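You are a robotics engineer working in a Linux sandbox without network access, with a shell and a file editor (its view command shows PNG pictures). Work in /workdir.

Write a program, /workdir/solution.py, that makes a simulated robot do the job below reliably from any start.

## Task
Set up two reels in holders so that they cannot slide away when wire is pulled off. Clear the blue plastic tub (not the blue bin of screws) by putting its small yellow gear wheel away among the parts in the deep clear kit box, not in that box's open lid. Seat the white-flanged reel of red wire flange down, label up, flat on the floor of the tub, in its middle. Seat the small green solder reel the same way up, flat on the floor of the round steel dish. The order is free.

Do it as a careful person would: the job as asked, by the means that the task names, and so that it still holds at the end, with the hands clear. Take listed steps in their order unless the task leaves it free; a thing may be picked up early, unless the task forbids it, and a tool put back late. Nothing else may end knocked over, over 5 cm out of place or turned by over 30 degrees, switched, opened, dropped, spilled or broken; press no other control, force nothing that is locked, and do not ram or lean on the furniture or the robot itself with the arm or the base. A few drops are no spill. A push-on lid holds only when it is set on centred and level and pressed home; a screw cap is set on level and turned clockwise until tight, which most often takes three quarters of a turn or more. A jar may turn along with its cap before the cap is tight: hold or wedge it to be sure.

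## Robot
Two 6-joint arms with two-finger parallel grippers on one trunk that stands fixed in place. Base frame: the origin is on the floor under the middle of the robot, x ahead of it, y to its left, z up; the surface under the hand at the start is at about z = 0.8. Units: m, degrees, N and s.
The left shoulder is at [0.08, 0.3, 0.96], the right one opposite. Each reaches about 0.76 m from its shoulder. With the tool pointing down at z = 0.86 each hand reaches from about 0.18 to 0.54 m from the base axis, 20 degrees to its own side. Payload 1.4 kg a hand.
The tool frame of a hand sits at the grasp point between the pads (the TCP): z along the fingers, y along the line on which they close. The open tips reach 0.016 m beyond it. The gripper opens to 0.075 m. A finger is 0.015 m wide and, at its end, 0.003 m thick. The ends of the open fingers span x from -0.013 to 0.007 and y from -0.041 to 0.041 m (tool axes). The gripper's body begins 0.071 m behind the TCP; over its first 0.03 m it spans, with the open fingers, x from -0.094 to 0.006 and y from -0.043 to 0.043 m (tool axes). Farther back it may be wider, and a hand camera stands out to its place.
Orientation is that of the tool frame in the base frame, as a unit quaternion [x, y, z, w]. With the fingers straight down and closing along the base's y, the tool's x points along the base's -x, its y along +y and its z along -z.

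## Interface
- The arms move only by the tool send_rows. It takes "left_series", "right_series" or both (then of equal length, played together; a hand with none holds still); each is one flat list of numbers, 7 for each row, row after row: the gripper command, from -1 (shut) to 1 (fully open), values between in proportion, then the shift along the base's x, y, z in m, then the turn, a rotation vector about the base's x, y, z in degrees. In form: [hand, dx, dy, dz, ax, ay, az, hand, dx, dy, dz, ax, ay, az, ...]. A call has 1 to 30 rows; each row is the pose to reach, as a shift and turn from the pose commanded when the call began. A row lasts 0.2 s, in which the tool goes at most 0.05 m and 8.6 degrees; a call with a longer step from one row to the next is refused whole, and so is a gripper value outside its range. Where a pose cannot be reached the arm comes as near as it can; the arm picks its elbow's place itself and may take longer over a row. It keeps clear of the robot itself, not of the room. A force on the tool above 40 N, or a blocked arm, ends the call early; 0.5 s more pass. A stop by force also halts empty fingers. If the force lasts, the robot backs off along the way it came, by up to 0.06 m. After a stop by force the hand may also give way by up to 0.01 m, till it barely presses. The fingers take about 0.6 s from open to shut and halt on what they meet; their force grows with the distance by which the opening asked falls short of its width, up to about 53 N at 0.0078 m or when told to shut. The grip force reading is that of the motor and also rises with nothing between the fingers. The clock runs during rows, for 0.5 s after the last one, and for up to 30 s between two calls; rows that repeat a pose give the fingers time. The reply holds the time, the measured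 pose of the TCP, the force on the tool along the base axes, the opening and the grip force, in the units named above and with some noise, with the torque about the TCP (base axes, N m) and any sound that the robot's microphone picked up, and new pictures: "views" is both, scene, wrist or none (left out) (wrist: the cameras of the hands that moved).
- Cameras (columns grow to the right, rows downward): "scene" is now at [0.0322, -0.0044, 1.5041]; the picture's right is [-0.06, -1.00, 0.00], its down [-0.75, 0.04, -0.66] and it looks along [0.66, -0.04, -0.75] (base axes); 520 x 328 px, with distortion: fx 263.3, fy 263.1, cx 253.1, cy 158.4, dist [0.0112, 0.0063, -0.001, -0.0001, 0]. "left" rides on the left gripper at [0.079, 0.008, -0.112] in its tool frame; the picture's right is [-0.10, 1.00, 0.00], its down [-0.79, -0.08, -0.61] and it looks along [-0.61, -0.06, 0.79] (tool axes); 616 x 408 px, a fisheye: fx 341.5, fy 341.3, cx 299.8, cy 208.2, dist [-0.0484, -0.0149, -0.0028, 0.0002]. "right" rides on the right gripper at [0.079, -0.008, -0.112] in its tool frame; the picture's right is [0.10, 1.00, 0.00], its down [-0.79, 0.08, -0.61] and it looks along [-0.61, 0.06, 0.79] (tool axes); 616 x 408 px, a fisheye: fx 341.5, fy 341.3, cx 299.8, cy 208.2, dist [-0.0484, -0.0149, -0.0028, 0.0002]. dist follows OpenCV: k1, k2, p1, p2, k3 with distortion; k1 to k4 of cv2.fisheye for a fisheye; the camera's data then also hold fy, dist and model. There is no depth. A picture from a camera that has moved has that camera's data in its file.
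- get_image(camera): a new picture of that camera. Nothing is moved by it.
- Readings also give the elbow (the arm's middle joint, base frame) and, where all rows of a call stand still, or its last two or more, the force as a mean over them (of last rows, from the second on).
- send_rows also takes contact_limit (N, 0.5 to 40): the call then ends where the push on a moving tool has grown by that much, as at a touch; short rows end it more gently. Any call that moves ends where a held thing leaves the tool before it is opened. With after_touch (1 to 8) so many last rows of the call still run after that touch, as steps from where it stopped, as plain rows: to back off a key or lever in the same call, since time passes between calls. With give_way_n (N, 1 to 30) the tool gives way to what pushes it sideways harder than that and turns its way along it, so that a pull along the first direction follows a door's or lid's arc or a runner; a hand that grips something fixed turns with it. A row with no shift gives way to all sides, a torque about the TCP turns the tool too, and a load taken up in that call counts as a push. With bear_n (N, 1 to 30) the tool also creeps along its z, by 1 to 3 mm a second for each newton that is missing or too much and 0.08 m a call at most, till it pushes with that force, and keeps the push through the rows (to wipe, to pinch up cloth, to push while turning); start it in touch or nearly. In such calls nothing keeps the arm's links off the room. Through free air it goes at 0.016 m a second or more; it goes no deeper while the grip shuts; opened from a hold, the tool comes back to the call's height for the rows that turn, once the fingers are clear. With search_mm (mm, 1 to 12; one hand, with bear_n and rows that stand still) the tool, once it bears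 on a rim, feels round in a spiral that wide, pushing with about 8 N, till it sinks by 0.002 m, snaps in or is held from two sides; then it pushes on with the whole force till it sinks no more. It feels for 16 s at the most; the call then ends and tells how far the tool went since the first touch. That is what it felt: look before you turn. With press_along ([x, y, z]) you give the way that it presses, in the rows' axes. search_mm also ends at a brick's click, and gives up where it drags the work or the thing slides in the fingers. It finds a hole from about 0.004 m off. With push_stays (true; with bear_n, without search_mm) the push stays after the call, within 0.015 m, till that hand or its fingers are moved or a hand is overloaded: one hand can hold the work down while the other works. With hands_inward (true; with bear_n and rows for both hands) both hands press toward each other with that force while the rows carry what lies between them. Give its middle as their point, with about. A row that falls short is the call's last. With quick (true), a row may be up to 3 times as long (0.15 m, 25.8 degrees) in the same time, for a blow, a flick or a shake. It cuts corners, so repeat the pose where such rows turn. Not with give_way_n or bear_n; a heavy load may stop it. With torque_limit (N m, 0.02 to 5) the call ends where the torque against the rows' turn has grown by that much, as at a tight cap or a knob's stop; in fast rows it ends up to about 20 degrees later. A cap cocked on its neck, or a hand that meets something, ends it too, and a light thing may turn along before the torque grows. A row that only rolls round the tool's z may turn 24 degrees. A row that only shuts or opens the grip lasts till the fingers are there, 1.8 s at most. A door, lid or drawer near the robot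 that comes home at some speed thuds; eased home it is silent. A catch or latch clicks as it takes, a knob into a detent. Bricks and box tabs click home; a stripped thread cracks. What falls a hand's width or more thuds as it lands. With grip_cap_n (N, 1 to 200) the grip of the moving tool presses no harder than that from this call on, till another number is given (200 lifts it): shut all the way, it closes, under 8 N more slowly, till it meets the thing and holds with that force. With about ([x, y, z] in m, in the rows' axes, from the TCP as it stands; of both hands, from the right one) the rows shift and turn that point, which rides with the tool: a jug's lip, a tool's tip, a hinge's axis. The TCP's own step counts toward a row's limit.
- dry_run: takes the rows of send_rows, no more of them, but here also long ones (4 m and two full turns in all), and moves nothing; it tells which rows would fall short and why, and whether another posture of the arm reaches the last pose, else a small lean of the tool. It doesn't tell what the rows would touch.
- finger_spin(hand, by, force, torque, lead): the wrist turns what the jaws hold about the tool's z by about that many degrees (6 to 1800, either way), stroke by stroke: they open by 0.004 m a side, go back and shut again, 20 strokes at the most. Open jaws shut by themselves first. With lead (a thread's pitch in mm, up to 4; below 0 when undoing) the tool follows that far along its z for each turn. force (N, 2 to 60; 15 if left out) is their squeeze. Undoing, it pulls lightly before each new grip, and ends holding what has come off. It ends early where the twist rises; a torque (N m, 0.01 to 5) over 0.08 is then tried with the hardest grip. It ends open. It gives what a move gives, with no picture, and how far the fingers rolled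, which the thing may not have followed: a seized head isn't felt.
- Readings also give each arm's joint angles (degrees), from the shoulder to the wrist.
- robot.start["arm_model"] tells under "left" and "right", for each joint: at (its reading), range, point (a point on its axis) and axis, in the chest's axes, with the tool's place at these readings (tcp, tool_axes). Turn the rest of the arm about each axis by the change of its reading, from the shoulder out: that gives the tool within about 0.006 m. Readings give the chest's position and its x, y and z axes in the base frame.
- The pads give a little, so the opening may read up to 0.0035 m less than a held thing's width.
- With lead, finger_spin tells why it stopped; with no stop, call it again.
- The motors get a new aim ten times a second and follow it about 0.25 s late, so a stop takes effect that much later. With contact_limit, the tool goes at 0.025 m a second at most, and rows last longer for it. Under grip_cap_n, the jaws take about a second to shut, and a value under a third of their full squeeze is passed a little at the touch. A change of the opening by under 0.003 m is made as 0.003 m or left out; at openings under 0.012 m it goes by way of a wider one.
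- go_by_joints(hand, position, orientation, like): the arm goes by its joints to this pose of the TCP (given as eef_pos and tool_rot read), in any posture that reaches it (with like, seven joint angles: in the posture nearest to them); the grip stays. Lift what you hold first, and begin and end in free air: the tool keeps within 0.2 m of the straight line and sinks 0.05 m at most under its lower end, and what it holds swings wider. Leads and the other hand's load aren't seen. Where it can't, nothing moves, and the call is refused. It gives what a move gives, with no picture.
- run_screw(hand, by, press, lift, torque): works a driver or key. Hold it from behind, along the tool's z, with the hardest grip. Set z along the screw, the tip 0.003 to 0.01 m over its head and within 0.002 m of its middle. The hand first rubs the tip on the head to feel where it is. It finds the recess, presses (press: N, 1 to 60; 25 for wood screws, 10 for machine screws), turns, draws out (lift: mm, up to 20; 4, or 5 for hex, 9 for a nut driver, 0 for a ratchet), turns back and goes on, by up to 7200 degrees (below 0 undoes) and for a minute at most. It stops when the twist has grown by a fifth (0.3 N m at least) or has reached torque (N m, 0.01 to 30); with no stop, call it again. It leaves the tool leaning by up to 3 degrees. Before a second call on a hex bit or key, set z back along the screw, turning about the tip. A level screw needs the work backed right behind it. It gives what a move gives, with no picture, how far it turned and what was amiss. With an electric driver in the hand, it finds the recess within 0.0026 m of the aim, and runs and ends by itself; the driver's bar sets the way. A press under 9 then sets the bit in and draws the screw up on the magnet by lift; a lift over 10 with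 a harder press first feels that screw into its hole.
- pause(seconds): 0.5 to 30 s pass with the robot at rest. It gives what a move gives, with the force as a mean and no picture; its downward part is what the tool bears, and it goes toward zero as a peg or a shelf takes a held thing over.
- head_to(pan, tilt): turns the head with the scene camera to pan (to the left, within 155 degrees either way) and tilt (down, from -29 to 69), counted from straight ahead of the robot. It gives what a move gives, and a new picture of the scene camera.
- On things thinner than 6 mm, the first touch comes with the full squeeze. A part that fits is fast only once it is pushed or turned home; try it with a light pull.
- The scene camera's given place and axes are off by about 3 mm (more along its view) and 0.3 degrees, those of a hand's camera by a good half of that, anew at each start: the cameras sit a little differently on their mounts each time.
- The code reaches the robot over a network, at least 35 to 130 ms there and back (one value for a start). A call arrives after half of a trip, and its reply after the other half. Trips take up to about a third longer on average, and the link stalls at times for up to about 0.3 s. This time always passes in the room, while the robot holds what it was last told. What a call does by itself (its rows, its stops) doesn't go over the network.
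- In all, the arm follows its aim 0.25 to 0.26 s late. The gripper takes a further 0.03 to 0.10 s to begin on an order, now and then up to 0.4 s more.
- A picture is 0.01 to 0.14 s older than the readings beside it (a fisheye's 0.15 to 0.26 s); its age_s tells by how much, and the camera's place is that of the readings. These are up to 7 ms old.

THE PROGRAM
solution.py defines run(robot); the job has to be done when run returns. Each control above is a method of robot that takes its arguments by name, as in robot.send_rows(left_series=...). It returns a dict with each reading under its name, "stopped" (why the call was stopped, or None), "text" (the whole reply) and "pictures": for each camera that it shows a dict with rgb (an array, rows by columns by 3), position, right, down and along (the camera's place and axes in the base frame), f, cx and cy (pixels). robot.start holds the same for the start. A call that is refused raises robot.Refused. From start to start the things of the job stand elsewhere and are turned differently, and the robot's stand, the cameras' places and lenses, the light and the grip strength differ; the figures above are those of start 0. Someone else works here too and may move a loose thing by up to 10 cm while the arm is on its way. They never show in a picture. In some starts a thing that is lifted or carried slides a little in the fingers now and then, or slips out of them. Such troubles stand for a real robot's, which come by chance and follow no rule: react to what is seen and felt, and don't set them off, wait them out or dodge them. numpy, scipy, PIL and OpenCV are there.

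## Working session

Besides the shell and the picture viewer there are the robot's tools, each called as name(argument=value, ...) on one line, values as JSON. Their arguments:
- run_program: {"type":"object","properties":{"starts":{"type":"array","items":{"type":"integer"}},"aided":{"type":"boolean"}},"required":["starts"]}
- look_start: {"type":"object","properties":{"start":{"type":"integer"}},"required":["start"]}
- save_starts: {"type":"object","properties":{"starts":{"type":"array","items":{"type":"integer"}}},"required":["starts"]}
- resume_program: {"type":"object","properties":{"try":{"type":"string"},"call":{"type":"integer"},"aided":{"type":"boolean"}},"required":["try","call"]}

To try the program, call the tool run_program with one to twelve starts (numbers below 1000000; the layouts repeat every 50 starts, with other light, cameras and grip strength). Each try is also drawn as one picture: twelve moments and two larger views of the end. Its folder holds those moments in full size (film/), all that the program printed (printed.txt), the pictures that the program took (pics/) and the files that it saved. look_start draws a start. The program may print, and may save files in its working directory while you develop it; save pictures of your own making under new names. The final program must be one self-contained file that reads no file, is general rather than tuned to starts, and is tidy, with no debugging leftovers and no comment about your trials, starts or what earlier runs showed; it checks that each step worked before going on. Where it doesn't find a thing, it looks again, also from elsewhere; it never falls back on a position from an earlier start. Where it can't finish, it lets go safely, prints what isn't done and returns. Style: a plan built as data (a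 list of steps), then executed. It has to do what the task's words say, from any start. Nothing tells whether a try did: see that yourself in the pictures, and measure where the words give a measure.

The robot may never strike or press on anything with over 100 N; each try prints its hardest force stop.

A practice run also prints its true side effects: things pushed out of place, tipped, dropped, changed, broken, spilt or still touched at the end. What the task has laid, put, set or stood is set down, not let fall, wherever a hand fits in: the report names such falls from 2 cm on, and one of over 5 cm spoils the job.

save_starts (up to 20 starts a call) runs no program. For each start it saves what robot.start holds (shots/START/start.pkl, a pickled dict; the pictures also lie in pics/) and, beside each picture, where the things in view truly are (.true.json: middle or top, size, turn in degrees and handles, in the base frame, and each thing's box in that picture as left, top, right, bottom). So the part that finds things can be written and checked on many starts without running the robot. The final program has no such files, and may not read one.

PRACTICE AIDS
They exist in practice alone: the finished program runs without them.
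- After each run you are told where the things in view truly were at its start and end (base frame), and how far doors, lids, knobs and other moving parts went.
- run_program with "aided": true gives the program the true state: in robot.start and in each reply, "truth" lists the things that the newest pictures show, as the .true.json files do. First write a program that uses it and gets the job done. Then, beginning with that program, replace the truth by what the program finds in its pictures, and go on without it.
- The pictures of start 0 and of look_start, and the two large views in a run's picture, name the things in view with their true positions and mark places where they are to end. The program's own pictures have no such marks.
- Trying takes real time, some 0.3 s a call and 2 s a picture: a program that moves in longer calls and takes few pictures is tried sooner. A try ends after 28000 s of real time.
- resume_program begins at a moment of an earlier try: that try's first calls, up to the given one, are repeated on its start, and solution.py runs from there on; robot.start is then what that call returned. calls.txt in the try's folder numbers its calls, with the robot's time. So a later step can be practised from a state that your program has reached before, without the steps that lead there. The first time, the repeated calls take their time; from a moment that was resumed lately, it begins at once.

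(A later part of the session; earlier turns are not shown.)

View /workdir/runs/034_start210/film.png

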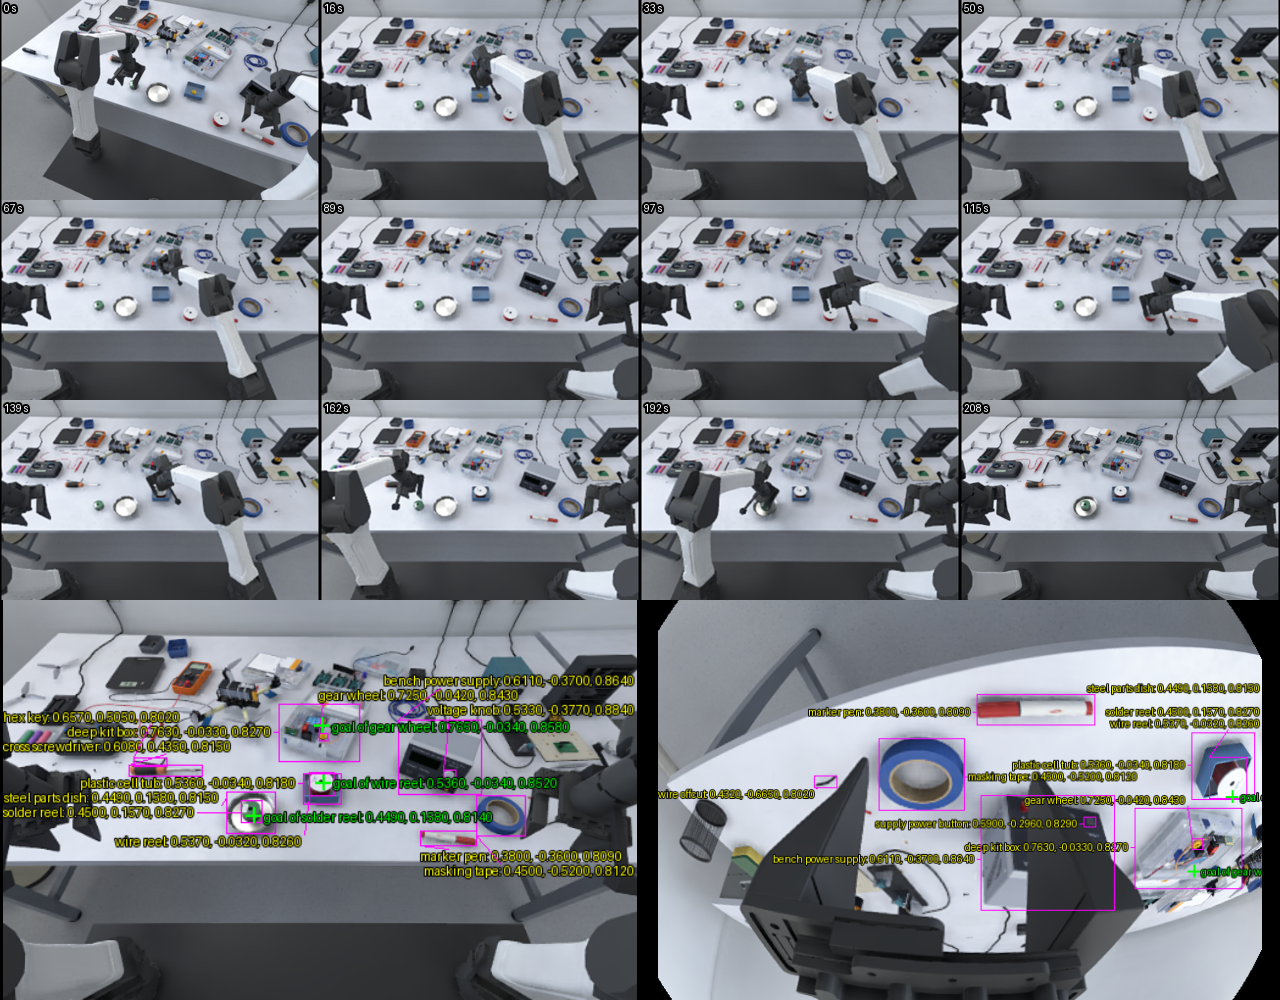

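run_program(starts=[4,14,20,23,30,37], aided=true)

```text
start 4: the program ran to its end; ended at 200 s after 201 calls; force stops 0; side effects: none; picture: runs/035_start4/film.png
truly, at the start (base frame, m): gear wheel middle [0.48, -0.13, 0.809], turned -180.0 degrees; deep kit box middle [0.714, -0.135, 0.827], turned 157.0 degrees; wire reel middle [0.402, -0.387, 0.822], turned -175.0 degrees; plastic cell tub middle [0.48, -0.13, 0.818], turned -180.0 degrees; solder reel middle [0.454, 0.205, 0.813], turned 87.0 degrees; dish top [0.404, 0.063, 0.814], turned 72.0 degrees; cross screwdriver middle [0.558, 0.335, 0.815], turned -87.0 degrees; supply power button middle [0.54, -0.396, 0.829], slid to -0.0 (shut 0.0, open 0.003); output button middle [0.521, -0.429, 0.829], slid to -0.0 (shut 0.0, open 0.003); marker pen middle [0.33, -0.46, 0.809], turned -100.0 degrees; voltage knob middle [0.483, -0.477, 0.884], turned to 0.0 degrees (shut 0.0, open 270.0); hex key middle [0.607, 0.405, 0.802], turned -100.0 degrees; steel parts dish middle [0.404, 0.063, 0.815], turned 72.0 degrees; bench power supply middle [0.561, -0.47, 0.864], turned -120.0 degrees; deep kit box catch middle [0.601, -0.134, 0.854], turned to 90.0 degrees (shut 0.0, open 90.0); servo plug middle [0.616, -0.138, 0.857], turned 167.0 degrees
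truly, at the end (base frame, m): gear wheel middle [0.667, -0.141, 0.843], turned 176.0 degrees; deep kit box middle [0.714, -0.135, 0.827], turned 157.0 degrees; wire reel middle [0.48, -0.123, 0.826], turned -129.0 degrees; plastic cell tub middle [0.481, -0.124, 0.818], turned 180.0 degrees; solder reel middle [0.405, 0.064, 0.827], turned 71.0 degrees; dish top [0.404, 0.063, 0.814], turned 72.0 degrees; marker pen middle [0.33, -0.46, 0.809], turned -100.0 degrees; voltage knob middle [0.483, -0.477, 0.884], turned to 0.0 degrees (shut 0.0, open 270.0); masking tape middle [0.4, -0.62, 0.812], turned -180.0 degrees; output button middle [0.521, -0.429, 0.829], slid to -0.0 (shut 0.0, open 0.003); supply power button middle [0.54, -0.396, 0.829], slid to -0.0 (shut 0.0, open 0.003); bench power supply middle [0.561, -0.47, 0.864], turned -120.0 degrees; cross screwdriver middle [0.558, 0.335, 0.815], turned -87.0 degrees; hex key middle [0.607, 0.405, 0.802], turned -100.0 degrees; wire offcut middle [0.382, -0.765, 0.802], turned -80.0 degrees; wire offcut middle [0.451, -0.742, 0.802], turned -150.0 degrees
truly, parts that move: supply power button slides from 0 (shut) to 3 (open) mm: -0 at the start, -0 to -0 on the way, -0 at the end; output button slides from 0 (shut) to 3 (open) mm: -0 at the start, -0 to -0 on the way, -0 at the end; voltage knob turns from 0 (shut) to 270 (open) degrees: 0 at the start, 0 to 0 on the way, 0 at the end; deep kit box catch turns from 0 (shut) to 90 (open) degrees: 90 at the start, 90 to 90 on the way, 90 at the end; deep kit box catch turns from 0 (shut) to 90 (open) degrees: 90 at the start, 90 to 90 on the way, 90 at the end; deep kit box catch turns from 0 (shut) to 90 (open) degrees: 90 at the start, 90 to 90 on the way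, 90 at the end; thumb stick turns from -25 (shut) to 25 (open) degrees: -0 at the start, -0 to -0 on the way, -0 at the end; servo horn turns from -90 (shut) to 90 (open) degrees: -0 at the start, -0 to -0 on the way, -0 at the end
201 all done

start 14: the program ran to its end; ended at 207 s after 198 calls; force stops 0; side effects: none; picture: runs/035_start14/film.png
truly, at the start (base frame, m): gear wheel middle [0.48, -0.08, 0.809], turned -180.0 degrees; deep kit box middle [0.714, -0.085, 0.827], turned 157.0 degrees; wire reel middle [0.319, -0.217, 0.822], turned -146.0 degrees; plastic cell tub middle [0.48, -0.08, 0.818], turned -180.0 degrees; solder reel middle [0.331, 0.168, 0.813], turned -146.0 degrees; dish top [0.531, 0.182, 0.814], turned -117.0 degrees; marker pen middle [0.33, -0.41, 0.809], turned -100.0 degrees; voltage knob middle [0.483, -0.427, 0.884], turned to 0.0 degrees (shut 0.0, open 270.0); output button middle [0.521, -0.379, 0.829], slid to -0.0 (shut 0.0, open 0.003); supply power button middle [0.54, -0.346, 0.829], slid to -0.0 (shut 0.0, open 0.003); steel parts dish middle [0.531, 0.182, 0.815], turned -117.0 degrees; cross screwdriver middle [0.558, 0.385, 0.815], turned -87.0 degrees; bench power supply middle [0.561, -0.42, 0.864], turned -120.0 degrees; hex key middle [0.607, 0.455, 0.802], turned -100.0 degrees; masking tape middle [0.4, -0.57, 0.812], turned -180.0 degrees; deep kit box catch middle [0.601, -0.084, 0.854], turned to 90.0 degrees (shut 0.0, open 90.0)
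truly, at the end (base frame, m): gear wheel middle [0.672, -0.099, 0.843], turned -173.0 degrees; deep kit box middle [0.714, -0.085, 0.827], turned 157.0 degrees; wire reel middle [0.479, -0.074, 0.826], turned -135.0 degrees; plastic cell tub middle [0.48, -0.074, 0.818], turned 180.0 degrees; solder reel middle [0.53, 0.183, 0.827], turned -134.0 degrees; dish top [0.531, 0.182, 0.814], turned -117.0 degrees; marker pen middle [0.33, -0.41, 0.809], turned -100.0 degrees; voltage knob middle [0.483, -0.427, 0.884], turned to 0.0 degrees (shut 0.0, open 270.0); masking tape middle [0.4, -0.57, 0.812], turned -180.0 degrees; output button middle [0.521, -0.379, 0.829], slid to -0.0 (shut 0.0, open 0.003); bench power supply middle [0.561, -0.42, 0.864], turned -120.0 degrees; cross screwdriver middle [0.558, 0.385, 0.815], turned -87.0 degrees; wire offcut middle [0.382, -0.715, 0.802], turned -80.0 degrees; wire offcut middle [0.451, -0.692, 0.802], turned -150.0 degrees; hex key middle [0.607, 0.455, 0.802], turned -100.0 degrees; glass fuse middle [0.596, 0.55, 0.802], turned -90.0 degrees
truly, parts that move: voltage knob turns from 0 (shut) to 270 (open) degrees: 0 at the start, 0 to 0 on the way, 0 at the end; output button slides from 0 (shut) to 3 (open) mm: -0 at the start, -0 to -0 on the way, -0 at the end; supply power button slides from 0 (shut) to 3 (open) mm: -0 at the start, -0 to -0 on the way, -0 at the end; deep kit box catch turns from 0 (shut) to 90 (open) degrees: 90 at the start, 90 to 90 on the way, 90 at the end; deep kit box catch turns from 0 (shut) to 90 (open) degrees: 90 at the start, 90 to 90 on the way, 90 at the end; deep kit box catch turns from 0 (shut) to 90 (open) degrees: 90 at the start, 90 to 90 on the way, 90 at the end; thumb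 stick turns from -25 (shut) to 25 (open) degrees: -0 at the start, -0 to -0 on the way, -0 at the end; servo horn turns from -90 (shut) to 90 (open) degrees: -0 at the start, -0 to -0 on the way, -0 at the end
198 all done

start 20: the program ran to its end; ended at 209 s after 205 calls; force stops 0; side effects: none; picture: runs/035_start20/film.png
truly, at the start (base frame, m): gear wheel middle [0.48, -0.08, 0.809], turned -180.0 degrees; deep kit box middle [0.714, -0.085, 0.827], turned 157.0 degrees; wire reel middle [0.498, -0.252, 0.822], turned 2.0 degrees; plastic cell tub middle [0.48, -0.08, 0.818], turned -180.0 degrees; solder reel middle [0.414, 0.19, 0.813], turned -44.0 degrees; dish top [0.511, 0.055, 0.814], turned -88.0 degrees; marker pen middle [0.33, -0.41, 0.809], turned -100.0 degrees; voltage knob middle [0.483, -0.427, 0.884], turned to 0.0 degrees (shut 0.0, open 270.0); supply power button middle [0.54, -0.346, 0.829], slid to -0.0 (shut 0.0, open 0.003); cross screwdriver middle [0.558, 0.385, 0.815], turned -87.0 degrees; bench power supply middle [0.561, -0.42, 0.864], turned -120.0 degrees; hex key middle [0.607, 0.455, 0.802], turned -100.0 degrees; steel parts dish middle [0.511, 0.055, 0.815], turned -88.0 degrees; masking tape middle [0.4, -0.57, 0.812], turned -180.0 degrees; deep kit box catch middle [0.601, -0.084, 0.854], turned to 90.0 degrees (shut 0.0, open 90.0); servo plug middle [0.616, -0.088, 0.857], turned 167.0 degrees
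truly, at the end (base frame, m): gear wheel middle [0.674, -0.095, 0.843], turned -172.0 degrees; deep kit box middle [0.714, -0.085, 0.827], turned 157.0 degrees; wire reel middle [0.478, -0.078, 0.826], turned 4.0 degrees; plastic cell tub middle [0.479, -0.075, 0.818], turned 180.0 degrees; solder reel middle [0.509, 0.054, 0.827], turned -55.0 degrees; dish top [0.511, 0.055, 0.814], turned -88.0 degrees; marker pen middle [0.33, -0.41, 0.809], turned -100.0 degrees; voltage knob middle [0.483, -0.427, 0.884], turned to 0.0 degrees (shut 0.0, open 270.0); masking tape middle [0.4, -0.57, 0.812], turned -180.0 degrees; output button middle [0.521, -0.379, 0.829], slid to -0.0 (shut 0.0, open 0.003); bench power supply middle [0.561, -0.42, 0.864], turned -120.0 degrees; supply power button middle [0.54, -0.346, 0.829], slid to -0.0 (shut 0.0, open 0.003); cross screwdriver middle [0.558, 0.385, 0.815], turned -87.0 degrees; wire offcut middle [0.382, -0.715, 0.802], turned -80.0 degrees; wire offcut middle [0.451, -0.692, 0.802], turned -150.0 degrees; hex key middle [0.607, 0.455, 0.802], turned -100.0 degrees
truly, parts that move: voltage knob turns from 0 (shut) to 270 (open) degrees: 0 at the start, 0 to 0 on the way, 0 at the end; supply power button slides from 0 (shut) to 3 (open) mm: -0 at the start, -0 to -0 on the way, -0 at the end; deep kit box catch turns from 0 (shut) to 90 (open) degrees: 90 at the start, 90 to 90 on the way, 90 at the end; servo horn turns from -90 (shut) to 90 (open) degrees: -0 at the start, -0 to -0 on the way, -0 at the end; output button slides from 0 (shut) to 3 (open) mm: -0 at the start, -0 to -0 on the way, -0 at the end; deep kit box catch turns from 0 (shut) to 90 (open) degrees: 90 at the start, 90 to 90 on the way, 90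 at the end; deep kit box catch turns from 0 (shut) to 90 (open) degrees: 90 at the start, 90 to 90 on the way, 90 at the end; thumb stick turns from -25 (shut) to 25 (open) degrees: -0 at the start, -0 to -0 on the way, 0 at the end
205 all done

start 23: the program ran to its end; ended at 202 s after 191 calls; force stops 0; side effects: none; picture: runs/035_start23/film.png
truly, at the start (base frame, m): gear wheel middle [0.48, -0.08, 0.809], turned -180.0 degrees; deep kit box middle [0.714, -0.085, 0.827], turned 157.0 degrees; wire reel middle [0.366, -0.232, 0.822], turned -81.0 degrees; plastic cell tub middle [0.48, -0.08, 0.818], turned -180.0 degrees; solder reel middle [0.447, 0.239, 0.813], turned -165.0 degrees; dish top [0.423, 0.095, 0.814], turned -156.0 degrees; marker pen middle [0.33, -0.41, 0.809], turned -100.0 degrees; voltage knob middle [0.483, -0.427, 0.884], turned to 0.0 degrees (shut 0.0, open 270.0); supply power button middle [0.54, -0.346, 0.829], slid to -0.0 (shut 0.0, open 0.003); cross screwdriver middle [0.558, 0.385, 0.815], turned -87.0 degrees; bench power supply middle [0.561, -0.42, 0.864], turned -120.0 degrees; steel parts dish middle [0.423, 0.095, 0.815], turned -156.0 degrees; hex key middle [0.607, 0.455, 0.802], turned -100.0 degrees; masking tape middle [0.4, -0.57, 0.812], turned -180.0 degrees; deep kit box catch middle [0.601, -0.084, 0.854], turned to 90.0 degrees (shut 0.0, open 90.0); servo plug middle [0.616, -0.088, 0.857], turned 167.0 degrees
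truly, at the end (base frame, m): gear wheel middle [0.675, -0.096, 0.843], turned -174.0 degrees; deep kit box middle [0.714, -0.085, 0.827], turned 157.0 degrees; wire reel middle [0.48, -0.074, 0.826], turned -60.0 degrees; plastic cell tub middle [0.48, -0.073, 0.818], turned 180.0 degrees; solder reel middle [0.425, 0.096, 0.827], turned -175.0 degrees; dish top [0.423, 0.095, 0.814], turned -156.0 degrees; marker pen middle [0.33, -0.41, 0.809], turned -100.0 degrees; voltage knob middle [0.483, -0.427, 0.884], turned to 0.0 degrees (shut 0.0, open 270.0); masking tape middle [0.4, -0.57, 0.812], turned -180.0 degrees; output button middle [0.521, -0.379, 0.829], slid to -0.0 (shut 0.0, open 0.003); bench power supply middle [0.561, -0.42, 0.864], turned -120.0 degrees; supply power button middle [0.54, -0.346, 0.829], slid to -0.0 (shut 0.0, open 0.003); cross screwdriver middle [0.558, 0.385, 0.815], turned -87.0 degrees; wire offcut middle [0.382, -0.715, 0.802], turned -80.0 degrees; hex key middle [0.607, 0.455, 0.802], turned -100.0 degrees; wire offcut middle [0.451, -0.692, 0.802], turned -150.0 degrees
truly, parts that move: voltage knob turns from 0 (shut) to 270 (open) degrees: 0 at the start, 0 to 0 on the way, 0 at the end; supply power button slides from 0 (shut) to 3 (open) mm: -0 at the start, -0 to -0 on the way, -0 at the end; deep kit box catch turns from 0 (shut) to 90 (open) degrees: 90 at the start, 90 to 90 on the way, 90 at the end; servo horn turns from -90 (shut) to 90 (open) degrees: -0 at the start, -0 to -0 on the way, -0 at the end; deep kit box catch turns from 0 (shut) to 90 (open) degrees: 90 at the start, 90 to 90 on the way, 90 at the end; deep kit box catch turns from 0 (shut) to 90 (open) degrees: 90 at the start, 90 to 90 on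 the way, 90 at the end; thumb stick turns from -25 (shut) to 25 (open) degrees: -0 at the start, -0 to -0 on the way, 0 at the end; output button slides from 0 (shut) to 3 (open) mm: -0 at the start, -0 to -0 on the way, -0 at the end
191 all done

start 30: the program ran to its end; ended at 270 s after 245 calls; force stops 0; side effects: none; picture: runs/035_start30/film.png
truly, at the start (base frame, m): gear wheel middle [0.53, -0.08, 0.809], turned -180.0 degrees; deep kit box middle [0.764, -0.085, 0.827], turned 157.0 degrees; wire reel middle [0.378, -0.211, 0.822], turned -40.0 degrees; plastic cell tub middle [0.53, -0.08, 0.818], turned -180.0 degrees; solder reel middle [0.462, 0.349, 0.813], turned -137.0 degrees; dish top [0.594, 0.162, 0.814], turned 168.0 degrees; marker pen middle [0.38, -0.41, 0.809], turned -100.0 degrees; voltage knob middle [0.533, -0.427, 0.884], turned to 0.0 degrees (shut 0.0, open 270.0); output button middle [0.571, -0.379, 0.829], slid to -0.0 (shut 0.0, open 0.003); supply power button middle [0.59, -0.346, 0.829], slid to -0.0 (shut 0.0, open 0.003); cross screwdriver middle [0.608, 0.385, 0.815], turned -87.0 degrees; bench power supply middle [0.611, -0.42, 0.864], turned -120.0 degrees; steel parts dish middle [0.594, 0.162, 0.815], turned 168.0 degrees; masking tape middle [0.45, -0.57, 0.812], turned -180.0 degrees; hex key middle [0.657, 0.455, 0.802], turned -100.0 degrees; deep kit box catch middle [0.651, -0.084, 0.854], turned to 90.0 degrees (shut 0.0, open 90.0)
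truly, at the end (base frame, m): gear wheel middle [0.726, -0.098, 0.843], turned -176.0 degrees; deep kit box middle [0.764, -0.085, 0.827], turned 157.0 degrees; wire reel middle [0.529, -0.074, 0.826], turned -25.0 degrees; plastic cell tub middle [0.531, -0.074, 0.818], turned 180.0 degrees; solder reel middle [0.597, 0.159, 0.827], turned -157.0 degrees; dish top [0.594, 0.162, 0.814], turned 168.0 degrees; marker pen middle [0.38, -0.41, 0.809], turned -100.0 degrees; voltage knob middle [0.533, -0.427, 0.884], turned to 0.0 degrees (shut 0.0, open 270.0); masking tape middle [0.45, -0.57, 0.812], turned -180.0 degrees; bench power supply middle [0.611, -0.42, 0.864], turned -120.0 degrees; supply power button middle [0.59, -0.346, 0.829], slid to -0.0 (shut 0.0, open 0.003); cross screwdriver middle [0.608, 0.385, 0.815], turned -87.0 degrees; wire offcut middle [0.432, -0.715, 0.802], turned -80.0 degrees; hex key middle [0.657, 0.455, 0.802], turned -100.0 degrees
truly, parts that move: voltage knob turns from 0 (shut) to 270 (open) degrees: 0 at the start, 0 to 0 on the way, 0 at the end; output button slides from 0 (shut) to 3 (open) mm: -0 at the start, -0 to -0 on the way, -0 at the end; supply power button slides from 0 (shut) to 3 (open) mm: -0 at the start, -0 to -0 on the way, -0 at the end; deep kit box catch turns from 0 (shut) to 90 (open) degrees: 90 at the start, 90 to 90 on the way, 90 at the end; deep kit box catch turns from 0 (shut) to 90 (open) degrees: 90 at the start, 90 to 90 on the way, 90 at the end; deep kit box catch turns from 0 (shut) to 90 (open) degrees: 90 at the start, 90 to 90 on the way, 90 at the end; thumb stick turns from -25 (shut) to 25 (open) degrees: -0 at the start, -0 to -0 on the way, -0 at the end; servo horn turns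 from -90 (shut) to 90 (open) degrees: -0 at the start, -0 to -0 on the way, -0 at the end
161 solder reel in the dish, try 1: the solder reel slipped out of the fingers
245 all done

start 37: the program ran to its end; ended at 243 s after 244 calls; force stops 0; side effects: none; picture: runs/035_start37/film.png
truly, at the start (base frame, m): gear wheel middle [0.48, -0.08, 0.809], turned -180.0 degrees; deep kit box middle [0.714, -0.085, 0.827], turned 157.0 degrees; wire reel middle [0.331, -0.138, 0.822], turned 3.0 degrees; plastic cell tub middle [0.48, -0.08, 0.818], turned -180.0 degrees; solder reel middle [0.439, 0.345, 0.813], turned 100.0 degrees; dish top [0.409, 0.075, 0.814], turned -31.0 degrees; marker pen middle [0.33, -0.41, 0.809], turned -100.0 degrees; voltage knob middle [0.483, -0.427, 0.884], turned to 0.0 degrees (shut 0.0, open 270.0); supply power button middle [0.54, -0.346, 0.829], slid to -0.0 (shut 0.0, open 0.003); cross screwdriver middle [0.558, 0.385, 0.815], turned -87.0 degrees; bench power supply middle [0.561, -0.42, 0.864], turned -120.0 degrees; steel parts dish middle [0.409, 0.075, 0.815], turned -31.0 degrees; hex key middle [0.607, 0.455, 0.802], turned -100.0 degrees; masking tape middle [0.4, -0.57, 0.812], turned -180.0 degrees; deep kit box catch middle [0.601, -0.084, 0.854], turned to 90.0 degrees (shut 0.0, open 90.0); servo plug middle [0.616, -0.088, 0.857], turned 167.0 degrees
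truly, at the end (base frame, m): gear wheel middle [0.673, -0.097, 0.843], turned 175.0 degrees; deep kit box middle [0.714, -0.085, 0.827], turned 157.0 degrees; wire reel middle [0.48, -0.079, 0.826], turned 4.0 degrees; plastic cell tub middle [0.481, -0.078, 0.818], turned -180.0 degrees; solder reel middle [0.408, 0.077, 0.827], turned 73.0 degrees; dish top [0.409, 0.075, 0.814], turned -31.0 degrees; marker pen middle [0.33, -0.41, 0.809], turned -100.0 degrees; voltage knob middle [0.483, -0.427, 0.884], turned to 0.0 degrees (shut 0.0, open 270.0); masking tape middle [0.4, -0.57, 0.812], turned -180.0 degrees; output button middle [0.521, -0.379, 0.829], slid to -0.0 (shut 0.0, open 0.003); bench power supply middle [0.561, -0.42, 0.864], turned -120.0 degrees; supply power button middle [0.54, -0.346, 0.829], slid to -0.0 (shut 0.0, open 0.003); cross screwdriver middle [0.558, 0.385, 0.815], turned -87.0 degrees; wire offcut middle [0.382, -0.715, 0.802], turned -80.0 degrees; wire offcut middle [0.451, -0.692, 0.802], turned -150.0 degrees; hex key middle [0.607, 0.455, 0.802], turned -100.0 degrees
truly, parts that move: voltage knob turns from 0 (shut) to 270 (open) degrees: 0 at the start, 0 to 0 on the way, 0 at the end; supply power button slides from 0 (shut) to 3 (open) mm: -0 at the start, -0 to -0 on the way, -0 at the end; deep kit box catch turns from 0 (shut) to 90 (open) degrees: 90 at the start, 90 to 90 on the way, 90 at the end; servo horn turns from -90 (shut) to 90 (open) degrees: -0 at the start, -0 to -0 on the way, -0 at the end; output button slides from 0 (shut) to 3 (open) mm: -0 at the start, -0 to -0 on the way, -0 at the end; deep kit box catch turns from 0 (shut) to 90 (open) degrees: 90 at the start, 90 to 90 on the way, 90 at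 the end; deep kit box catch turns from 0 (shut) to 90 (open) degrees: 90 at the start, 90 to 90 on the way, 90 at the end; thumb stick turns from -25 (shut) to 25 (open) degrees: -0 at the start, -0 to -0 on the way, -0 at the end
162 solder reel in the dish, try 1: the solder reel slipped out of the fingers
244 all done
```

```bash
cd /workdir; ls; wc -l sol/*.py; cat dev/mk.sh; diff -r sol tmp/sol_034 && echo same
```

```text
dev
pics
runs
shots
sol
solution.py
start0
tmp
  209 sol/1_shapes.py
  448 sol/2_vision.py
  356 sol/3_arm.py
  592 sol/4_job.py
 1605 total
#!/bin/bash
cd /workdir
if [ "$1" = final ]; then cat sol/[0-9]_*.py > solution.py; else cat sol/[0-9]_*.py dev/rec.py $2 > solution.py; fi
python3 -c "import ast;ast.parse(open('solution.py').read())" && wc -l solution.py
same
```

```bash
cd /workdir; cat sol/1_shapes.py
```

```text
"""Clear the gear wheel out of the tub and seat two reels in their holders.

Things are found by fitting simple coloured shapes to the pictures: roughly
with the head camera, then exactly, relative to the fingers, with the camera
of the hand that works. The job itself is the list PLAN at the end.
"""
from contextlib import suppress
from copy import copy
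from dataclasses import dataclass, field, replace

import cv2
import numpy as np
from scipy.spatial.transform import Rotation

TABLE = 0.8
UP = np.array([0.0, 0.0, 1.0])


# ------------------------------------------------------------------ geometry

def unit(v):
    v = np.asarray(v, float)
    return v / (np.linalg.norm(v, axis=-1, keepdims=True) + 1e-12)


def turn(vector):
    """Rotation matrix of a rotation vector in degrees."""
    return Rotation.from_rotvec(vector, degrees=True).as_matrix()


def turn_between(a, b):
    """Rotation vector (degrees) that takes orientation a to b."""
    return Rotation.from_matrix(b @ a.T).as_rotvec(degrees=True)


def swing(a, b):
    """The least rotation that takes direction a to direction b."""
    axis = np.cross(a, b)
    return turn(unit(axis) * np.degrees(np.arctan2(np.linalg.norm(axis), np.dot(a, b))))


def leaning(heading, lean):
    """The direction that leans from straight up toward a heading."""
    return turn(UP * heading) @ turn([0, lean, 0]) @ UP


def apart(a, b):
    """Distance of two places, seen from above."""
    return float(np.hypot(a[0] - b[0], a[1] - b[1]))


def at_height(place, z):
    return np.array([place[0], place[1], z])


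def ramp(x, zero, one):
    return np.clip((x - zero) / (one - zero), 0.0, 1.0)


def grid(*ranges):
    return [values.ravel() for values in np.meshgrid(*ranges)]


def cylinder(radius, *heights, count=40):
    a = np.linspace(0, 2 * np.pi, count, endpoint=False)
    return np.vstack([np.c_[radius * np.cos(a), radius * np.sin(a), np.full(count, z)] for z in heights])


def block(length, width, *heights, corner=0.0005, at=(0.0, 0.0), yaw=0.0, pitch=0.0):
    """Corners of a block with rounded upright edges."""
    a = np.radians([quarter + k for quarter in (0, 90, 180, 270) for k in (1, 30, 60, 89)])
    way = np.c_[np.cos(a), np.sin(a)]
    outline = np.sign(way) * [length / 2 - corner, width / 2 - corner] + corner * way
    middle = np.mean(heights)
    points = np.vstack([np.c_[outline, np.full(16, z - middle)] for z in heights])
    return points @ (turn(UP * yaw) @ turn([pitch, 0, 0])).T + [at[0], at[1], middle]


def cord(radius, *places):
    """The straight pieces of a cord that runs through some places."""
    ball = radius * np.vstack([np.eye(3), -np.eye(3)])
    return [np.vstack([ball + a, ball + b]) for a, b in zip(places, places[1:])]


# -------------------------------------------------------------------- things

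@dataclass(frozen=True, eq=False)
class Kind:
    """The shape of a thing, with its foot at the origin."""
    name: str
    size: tuple             # length, width, height
    parts: tuple            # what is seen of it: convex parts as (colour, points)
    marks: tuple = ()       # colours to know it by; the first is searched for
    solids: tuple = ()      # what a hand may hit: convex plateaus, the later on or within the earlier
    period: float = 0.0     # turn after which it looks the same; 0 for a round thing
    sure: float = 0.4       # least score at which it counts as seen


@dataclass
class Thing:
    """A thing of some kind at some place."""
    kind: Kind
    foot: np.ndarray
    axes: np.ndarray = field(default_factory=lambda: np.eye(3))
    score: float = 0.0      # how well its colours were seen
    support: float = 0.0    # how well its borders were

    def world(self, points):
        return np.asarray(points) @ self.axes.T + self.foot

    def local(self, points):
        return (np.asarray(points) - self.foot) @ self.axes

    @property
    def up(self):
        return self.axes[:, 2]

    @property
    def top(self):
        return self.world([0, 0, self.kind.size[2]])

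    @property
    def middle(self):
        return self.world([0, 0, self.kind.size[2] / 2])

    @property
    def lean(self):
        return float(np.degrees(np.arccos(np.clip(self.up[2], -1, 1))))

    def flipped(self):
        """The same reel with its other flange as the top."""
        return replace(self, foot=self.top, axes=self.axes * [1, -1, -1])

    def covers(self, place, margin=0.0):
        """Whether a place lies within the thing's outline, seen from above."""
        x, y, _ = abs(self.local(place))
        length, width, _ = np.divide(self.kind.size, 2) + margin
        return bool(x < length and y < width if self.kind.period else np.hypot(x, y) < length)


def resting_height(kind, up):
    """How high above its lowest point a round thing has its middle, for a direction of its axis."""
    return abs(up[..., 2]) * kind.size[2] / 2 + np.linalg.norm(up[..., :2], axis=-1) * kind.size[0] / 2


def reel(name, radius, height, thick, wound, flange, wire, marks):
    parts = (("hole", cylinder(0.0057, -0.0002)),
             (flange, cylinder(radius, 0, thick)),
             (wire, cylinder(wound, thick, height - thick)),
             (flange, cylinder(radius, height - thick, height)),
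             ("hole", cylinder(0.0057, height + 0.0002)))
    return Kind(name, (2 * radius, 2 * radius, height), parts, marks, (cylinder(radius, 0, height),))


TUB_FLOOR, DISH_FLOOR, BOX_FLOOR = 0.004, 0.014, 0.038
WIRE = reel("wire reel", 0.035, 0.045, 0.0028, 0.0292, "plain", "red", ("red", "hole"))
SOLDER = reel("solder reel", 0.026, 0.0264, 0.0017, 0.0219, "green", "steel", ("green", "hole"))
GEAR = Kind("gear wheel", (0.026, 0.026, 0.006), (("yellow", cylinder(0.013, 0.0055, 0.006)),), ("yellow",),
            (cylinder(0.013, 0, 0.01),))
GEAR_SIDE = replace(GEAR, parts=(("yellow", cylinder(0.0127, 0.0005, 0.006)), ("yellow", cylinder(0.0045, 0.006, 0.01))))
TUB = Kind("tub", (0.084, 0.1, 0.036),
           (("blue", np.vstack([block(0.0824, 0.0984, 0, corner=0.0065),
                                block(0.086, 0.102, 0.034, 0.036, corner=0.0065)])),
            ("inside", block(0.0792, 0.0952, 0.0361, corner=0.005))),
           ("blue",), (block(0.084, 0.1, 0.036, corner=0.0065), block(0.077, 0.093, TUB_FLOOR, corner=0.004)), period=180)
DISH = Kind("dish", (0.129, 0.129, 0.03), (), solids=(cylinder(0.065, 0.03), cylinder(0.055, DISH_FLOOR)), sure=0.28)
DISH_RINGS = ((0.0645, 0.029), (0.0545, DISH_FLOOR))    # radius and height of its rim and of its floor's edge
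SERVO_LEAD = cord(0.0014, (-0.081, -0.0414, 0.0594), (-0.07, -0.0493, 0.0576), (-0.0646, -0.0655, 0.058),
                  (-0.0535, -0.0726, 0.0588), (-0.0365, -0.0794, 0.0607), (-0.015, -0.0848, 0.0652),
                  (0.0022, -0.0798, 0.0684), (0.018, -0.068, 0.0698))
BOX_PARTS = (("sky", block(0.041, 0.043, 0.052, at=(0.018, 0.031), yaw=13, pitch=16)),          # keypad
             ("pink", block(0.042, 0.013, 0.044, at=(0.027, 0.001), yaw=13, pitch=16)),
             ("navy", block(0.023, 0.012, 0.038, 0.058, at=(0.001, -0.058), yaw=16)),           # servo
             ("red", block(0.026, 0.015, 0.038, 0.054, at=(-0.024, 0.043), yaw=10)),            # buzzer
             ("dark", block(0.016, 0.019, 0.038, 0.055, at=(-0.0105, 0.004), yaw=13)),          # relay
             ("dark", block(0.004, 0.035, 0.038, 0.064, at=(-0.069, 0.018))),                   # joystick
             ("dark", block(0.02, 0.021, 0.043, 0.061, at=(-0.056, 0.016), corner=0.004)),
             ("dark", block(0.014, 0.008, 0.0555, 0.0585, at=(-0.0894, -0.0403), yaw=10)),      # plug
             ("green", block(0.002, 0.0345, 0.038, 0.062, at=(-0.062, 0.072))),                 # circuit board
             *(("orange", piece) for piece in SERVO_LEAD))
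BOX = Kind("kit box", (0.177, 0.218, 0.055), BOX_PARTS, ("sky", "navy", "red", "dark", "green", "orange"),
           (block(0.04, 0.13, 0.056, at=(-0.105, 0)), block(0.177, 0.218, 0.055), block(0.162, 0.204, BOX_FLOOR),
            block(0.17, 0.218, 0.055, at=(0.175, 0)), block(0.032, 0.014, 0.067, at=(0.001, -0.058), yaw=16),
            *(points for _, points in BOX_PARTS)),
           period=360, sure=0.3)
SUPPLY = Kind("power supply", (0.131, 0.171, 0.129),
              (("plain", block(0.1, 0.171, 0, 0.129)), ("dark", block(0.001, 0.171, 0.002, 0.129, at=(-0.0505, 0)))),
              ("dark",), (block(0.14, 0.175, 0.129, at=(-0.002, 0)),), period=360, sure=0.55)
BARE = Kind("bare bench", (0.1, 0.1, 0.0), ())
FIXTURES, REELS, LOOSE = (SUPPLY, BOX, TUB, DISH), (WIRE, SOLDER), (WIRE, SOLDER, GEAR)
FLOORS = {TUB: TUB_FLOOR, DISH: DISH_FLOOR, BOX: BOX_FLOOR}
RIMS = {TUB: np.multiply(TUB.size, [[0.5, 0.5, 1], [-0.5, 0.5, 1], [-0.5, -0.5, 1], [0.5, -0.5, 1]]),
        DISH: cylinder(0.065, 0.03, count=16)}


def finger_tips(gap):
    """The ends of both fingers, in the tool's axes."""
    tip = np.array([[0.0055, 0, 0.016], [-0.005, 0, 0.016], [0.0055, 0.003, 0.016], [-0.005, 0.003, 0.016],
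                    [-0.018, 0, -0.001], [0.006, 0, -0.001], [0.006, 0.008, -0.001]]) + [0, gap / 2 + 0.0003, 0]
    return Kind("fingers", (0.02, gap, 0.016), (("dark", tip), ("dark", tip * [1, -1, 1])), ("dark",))


def hand_parts(gap):
    """Convex parts that together cover what a hand's camera sees of the hand."""
    tip = finger_tips(gap).parts[0][1]
    root = np.array([[x, gap / 2 + y, -0.055] for x in (-0.075, 0.006) for y in (0, 0.034)])
    finger = np.vstack([tip[4:], root])
    body = block(0.1, 0.15, -0.1, -0.052, at=(-0.044, 0))
    return [tip, finger, tip * [1, -1, 1], finger * [1, -1, 1], body]
```

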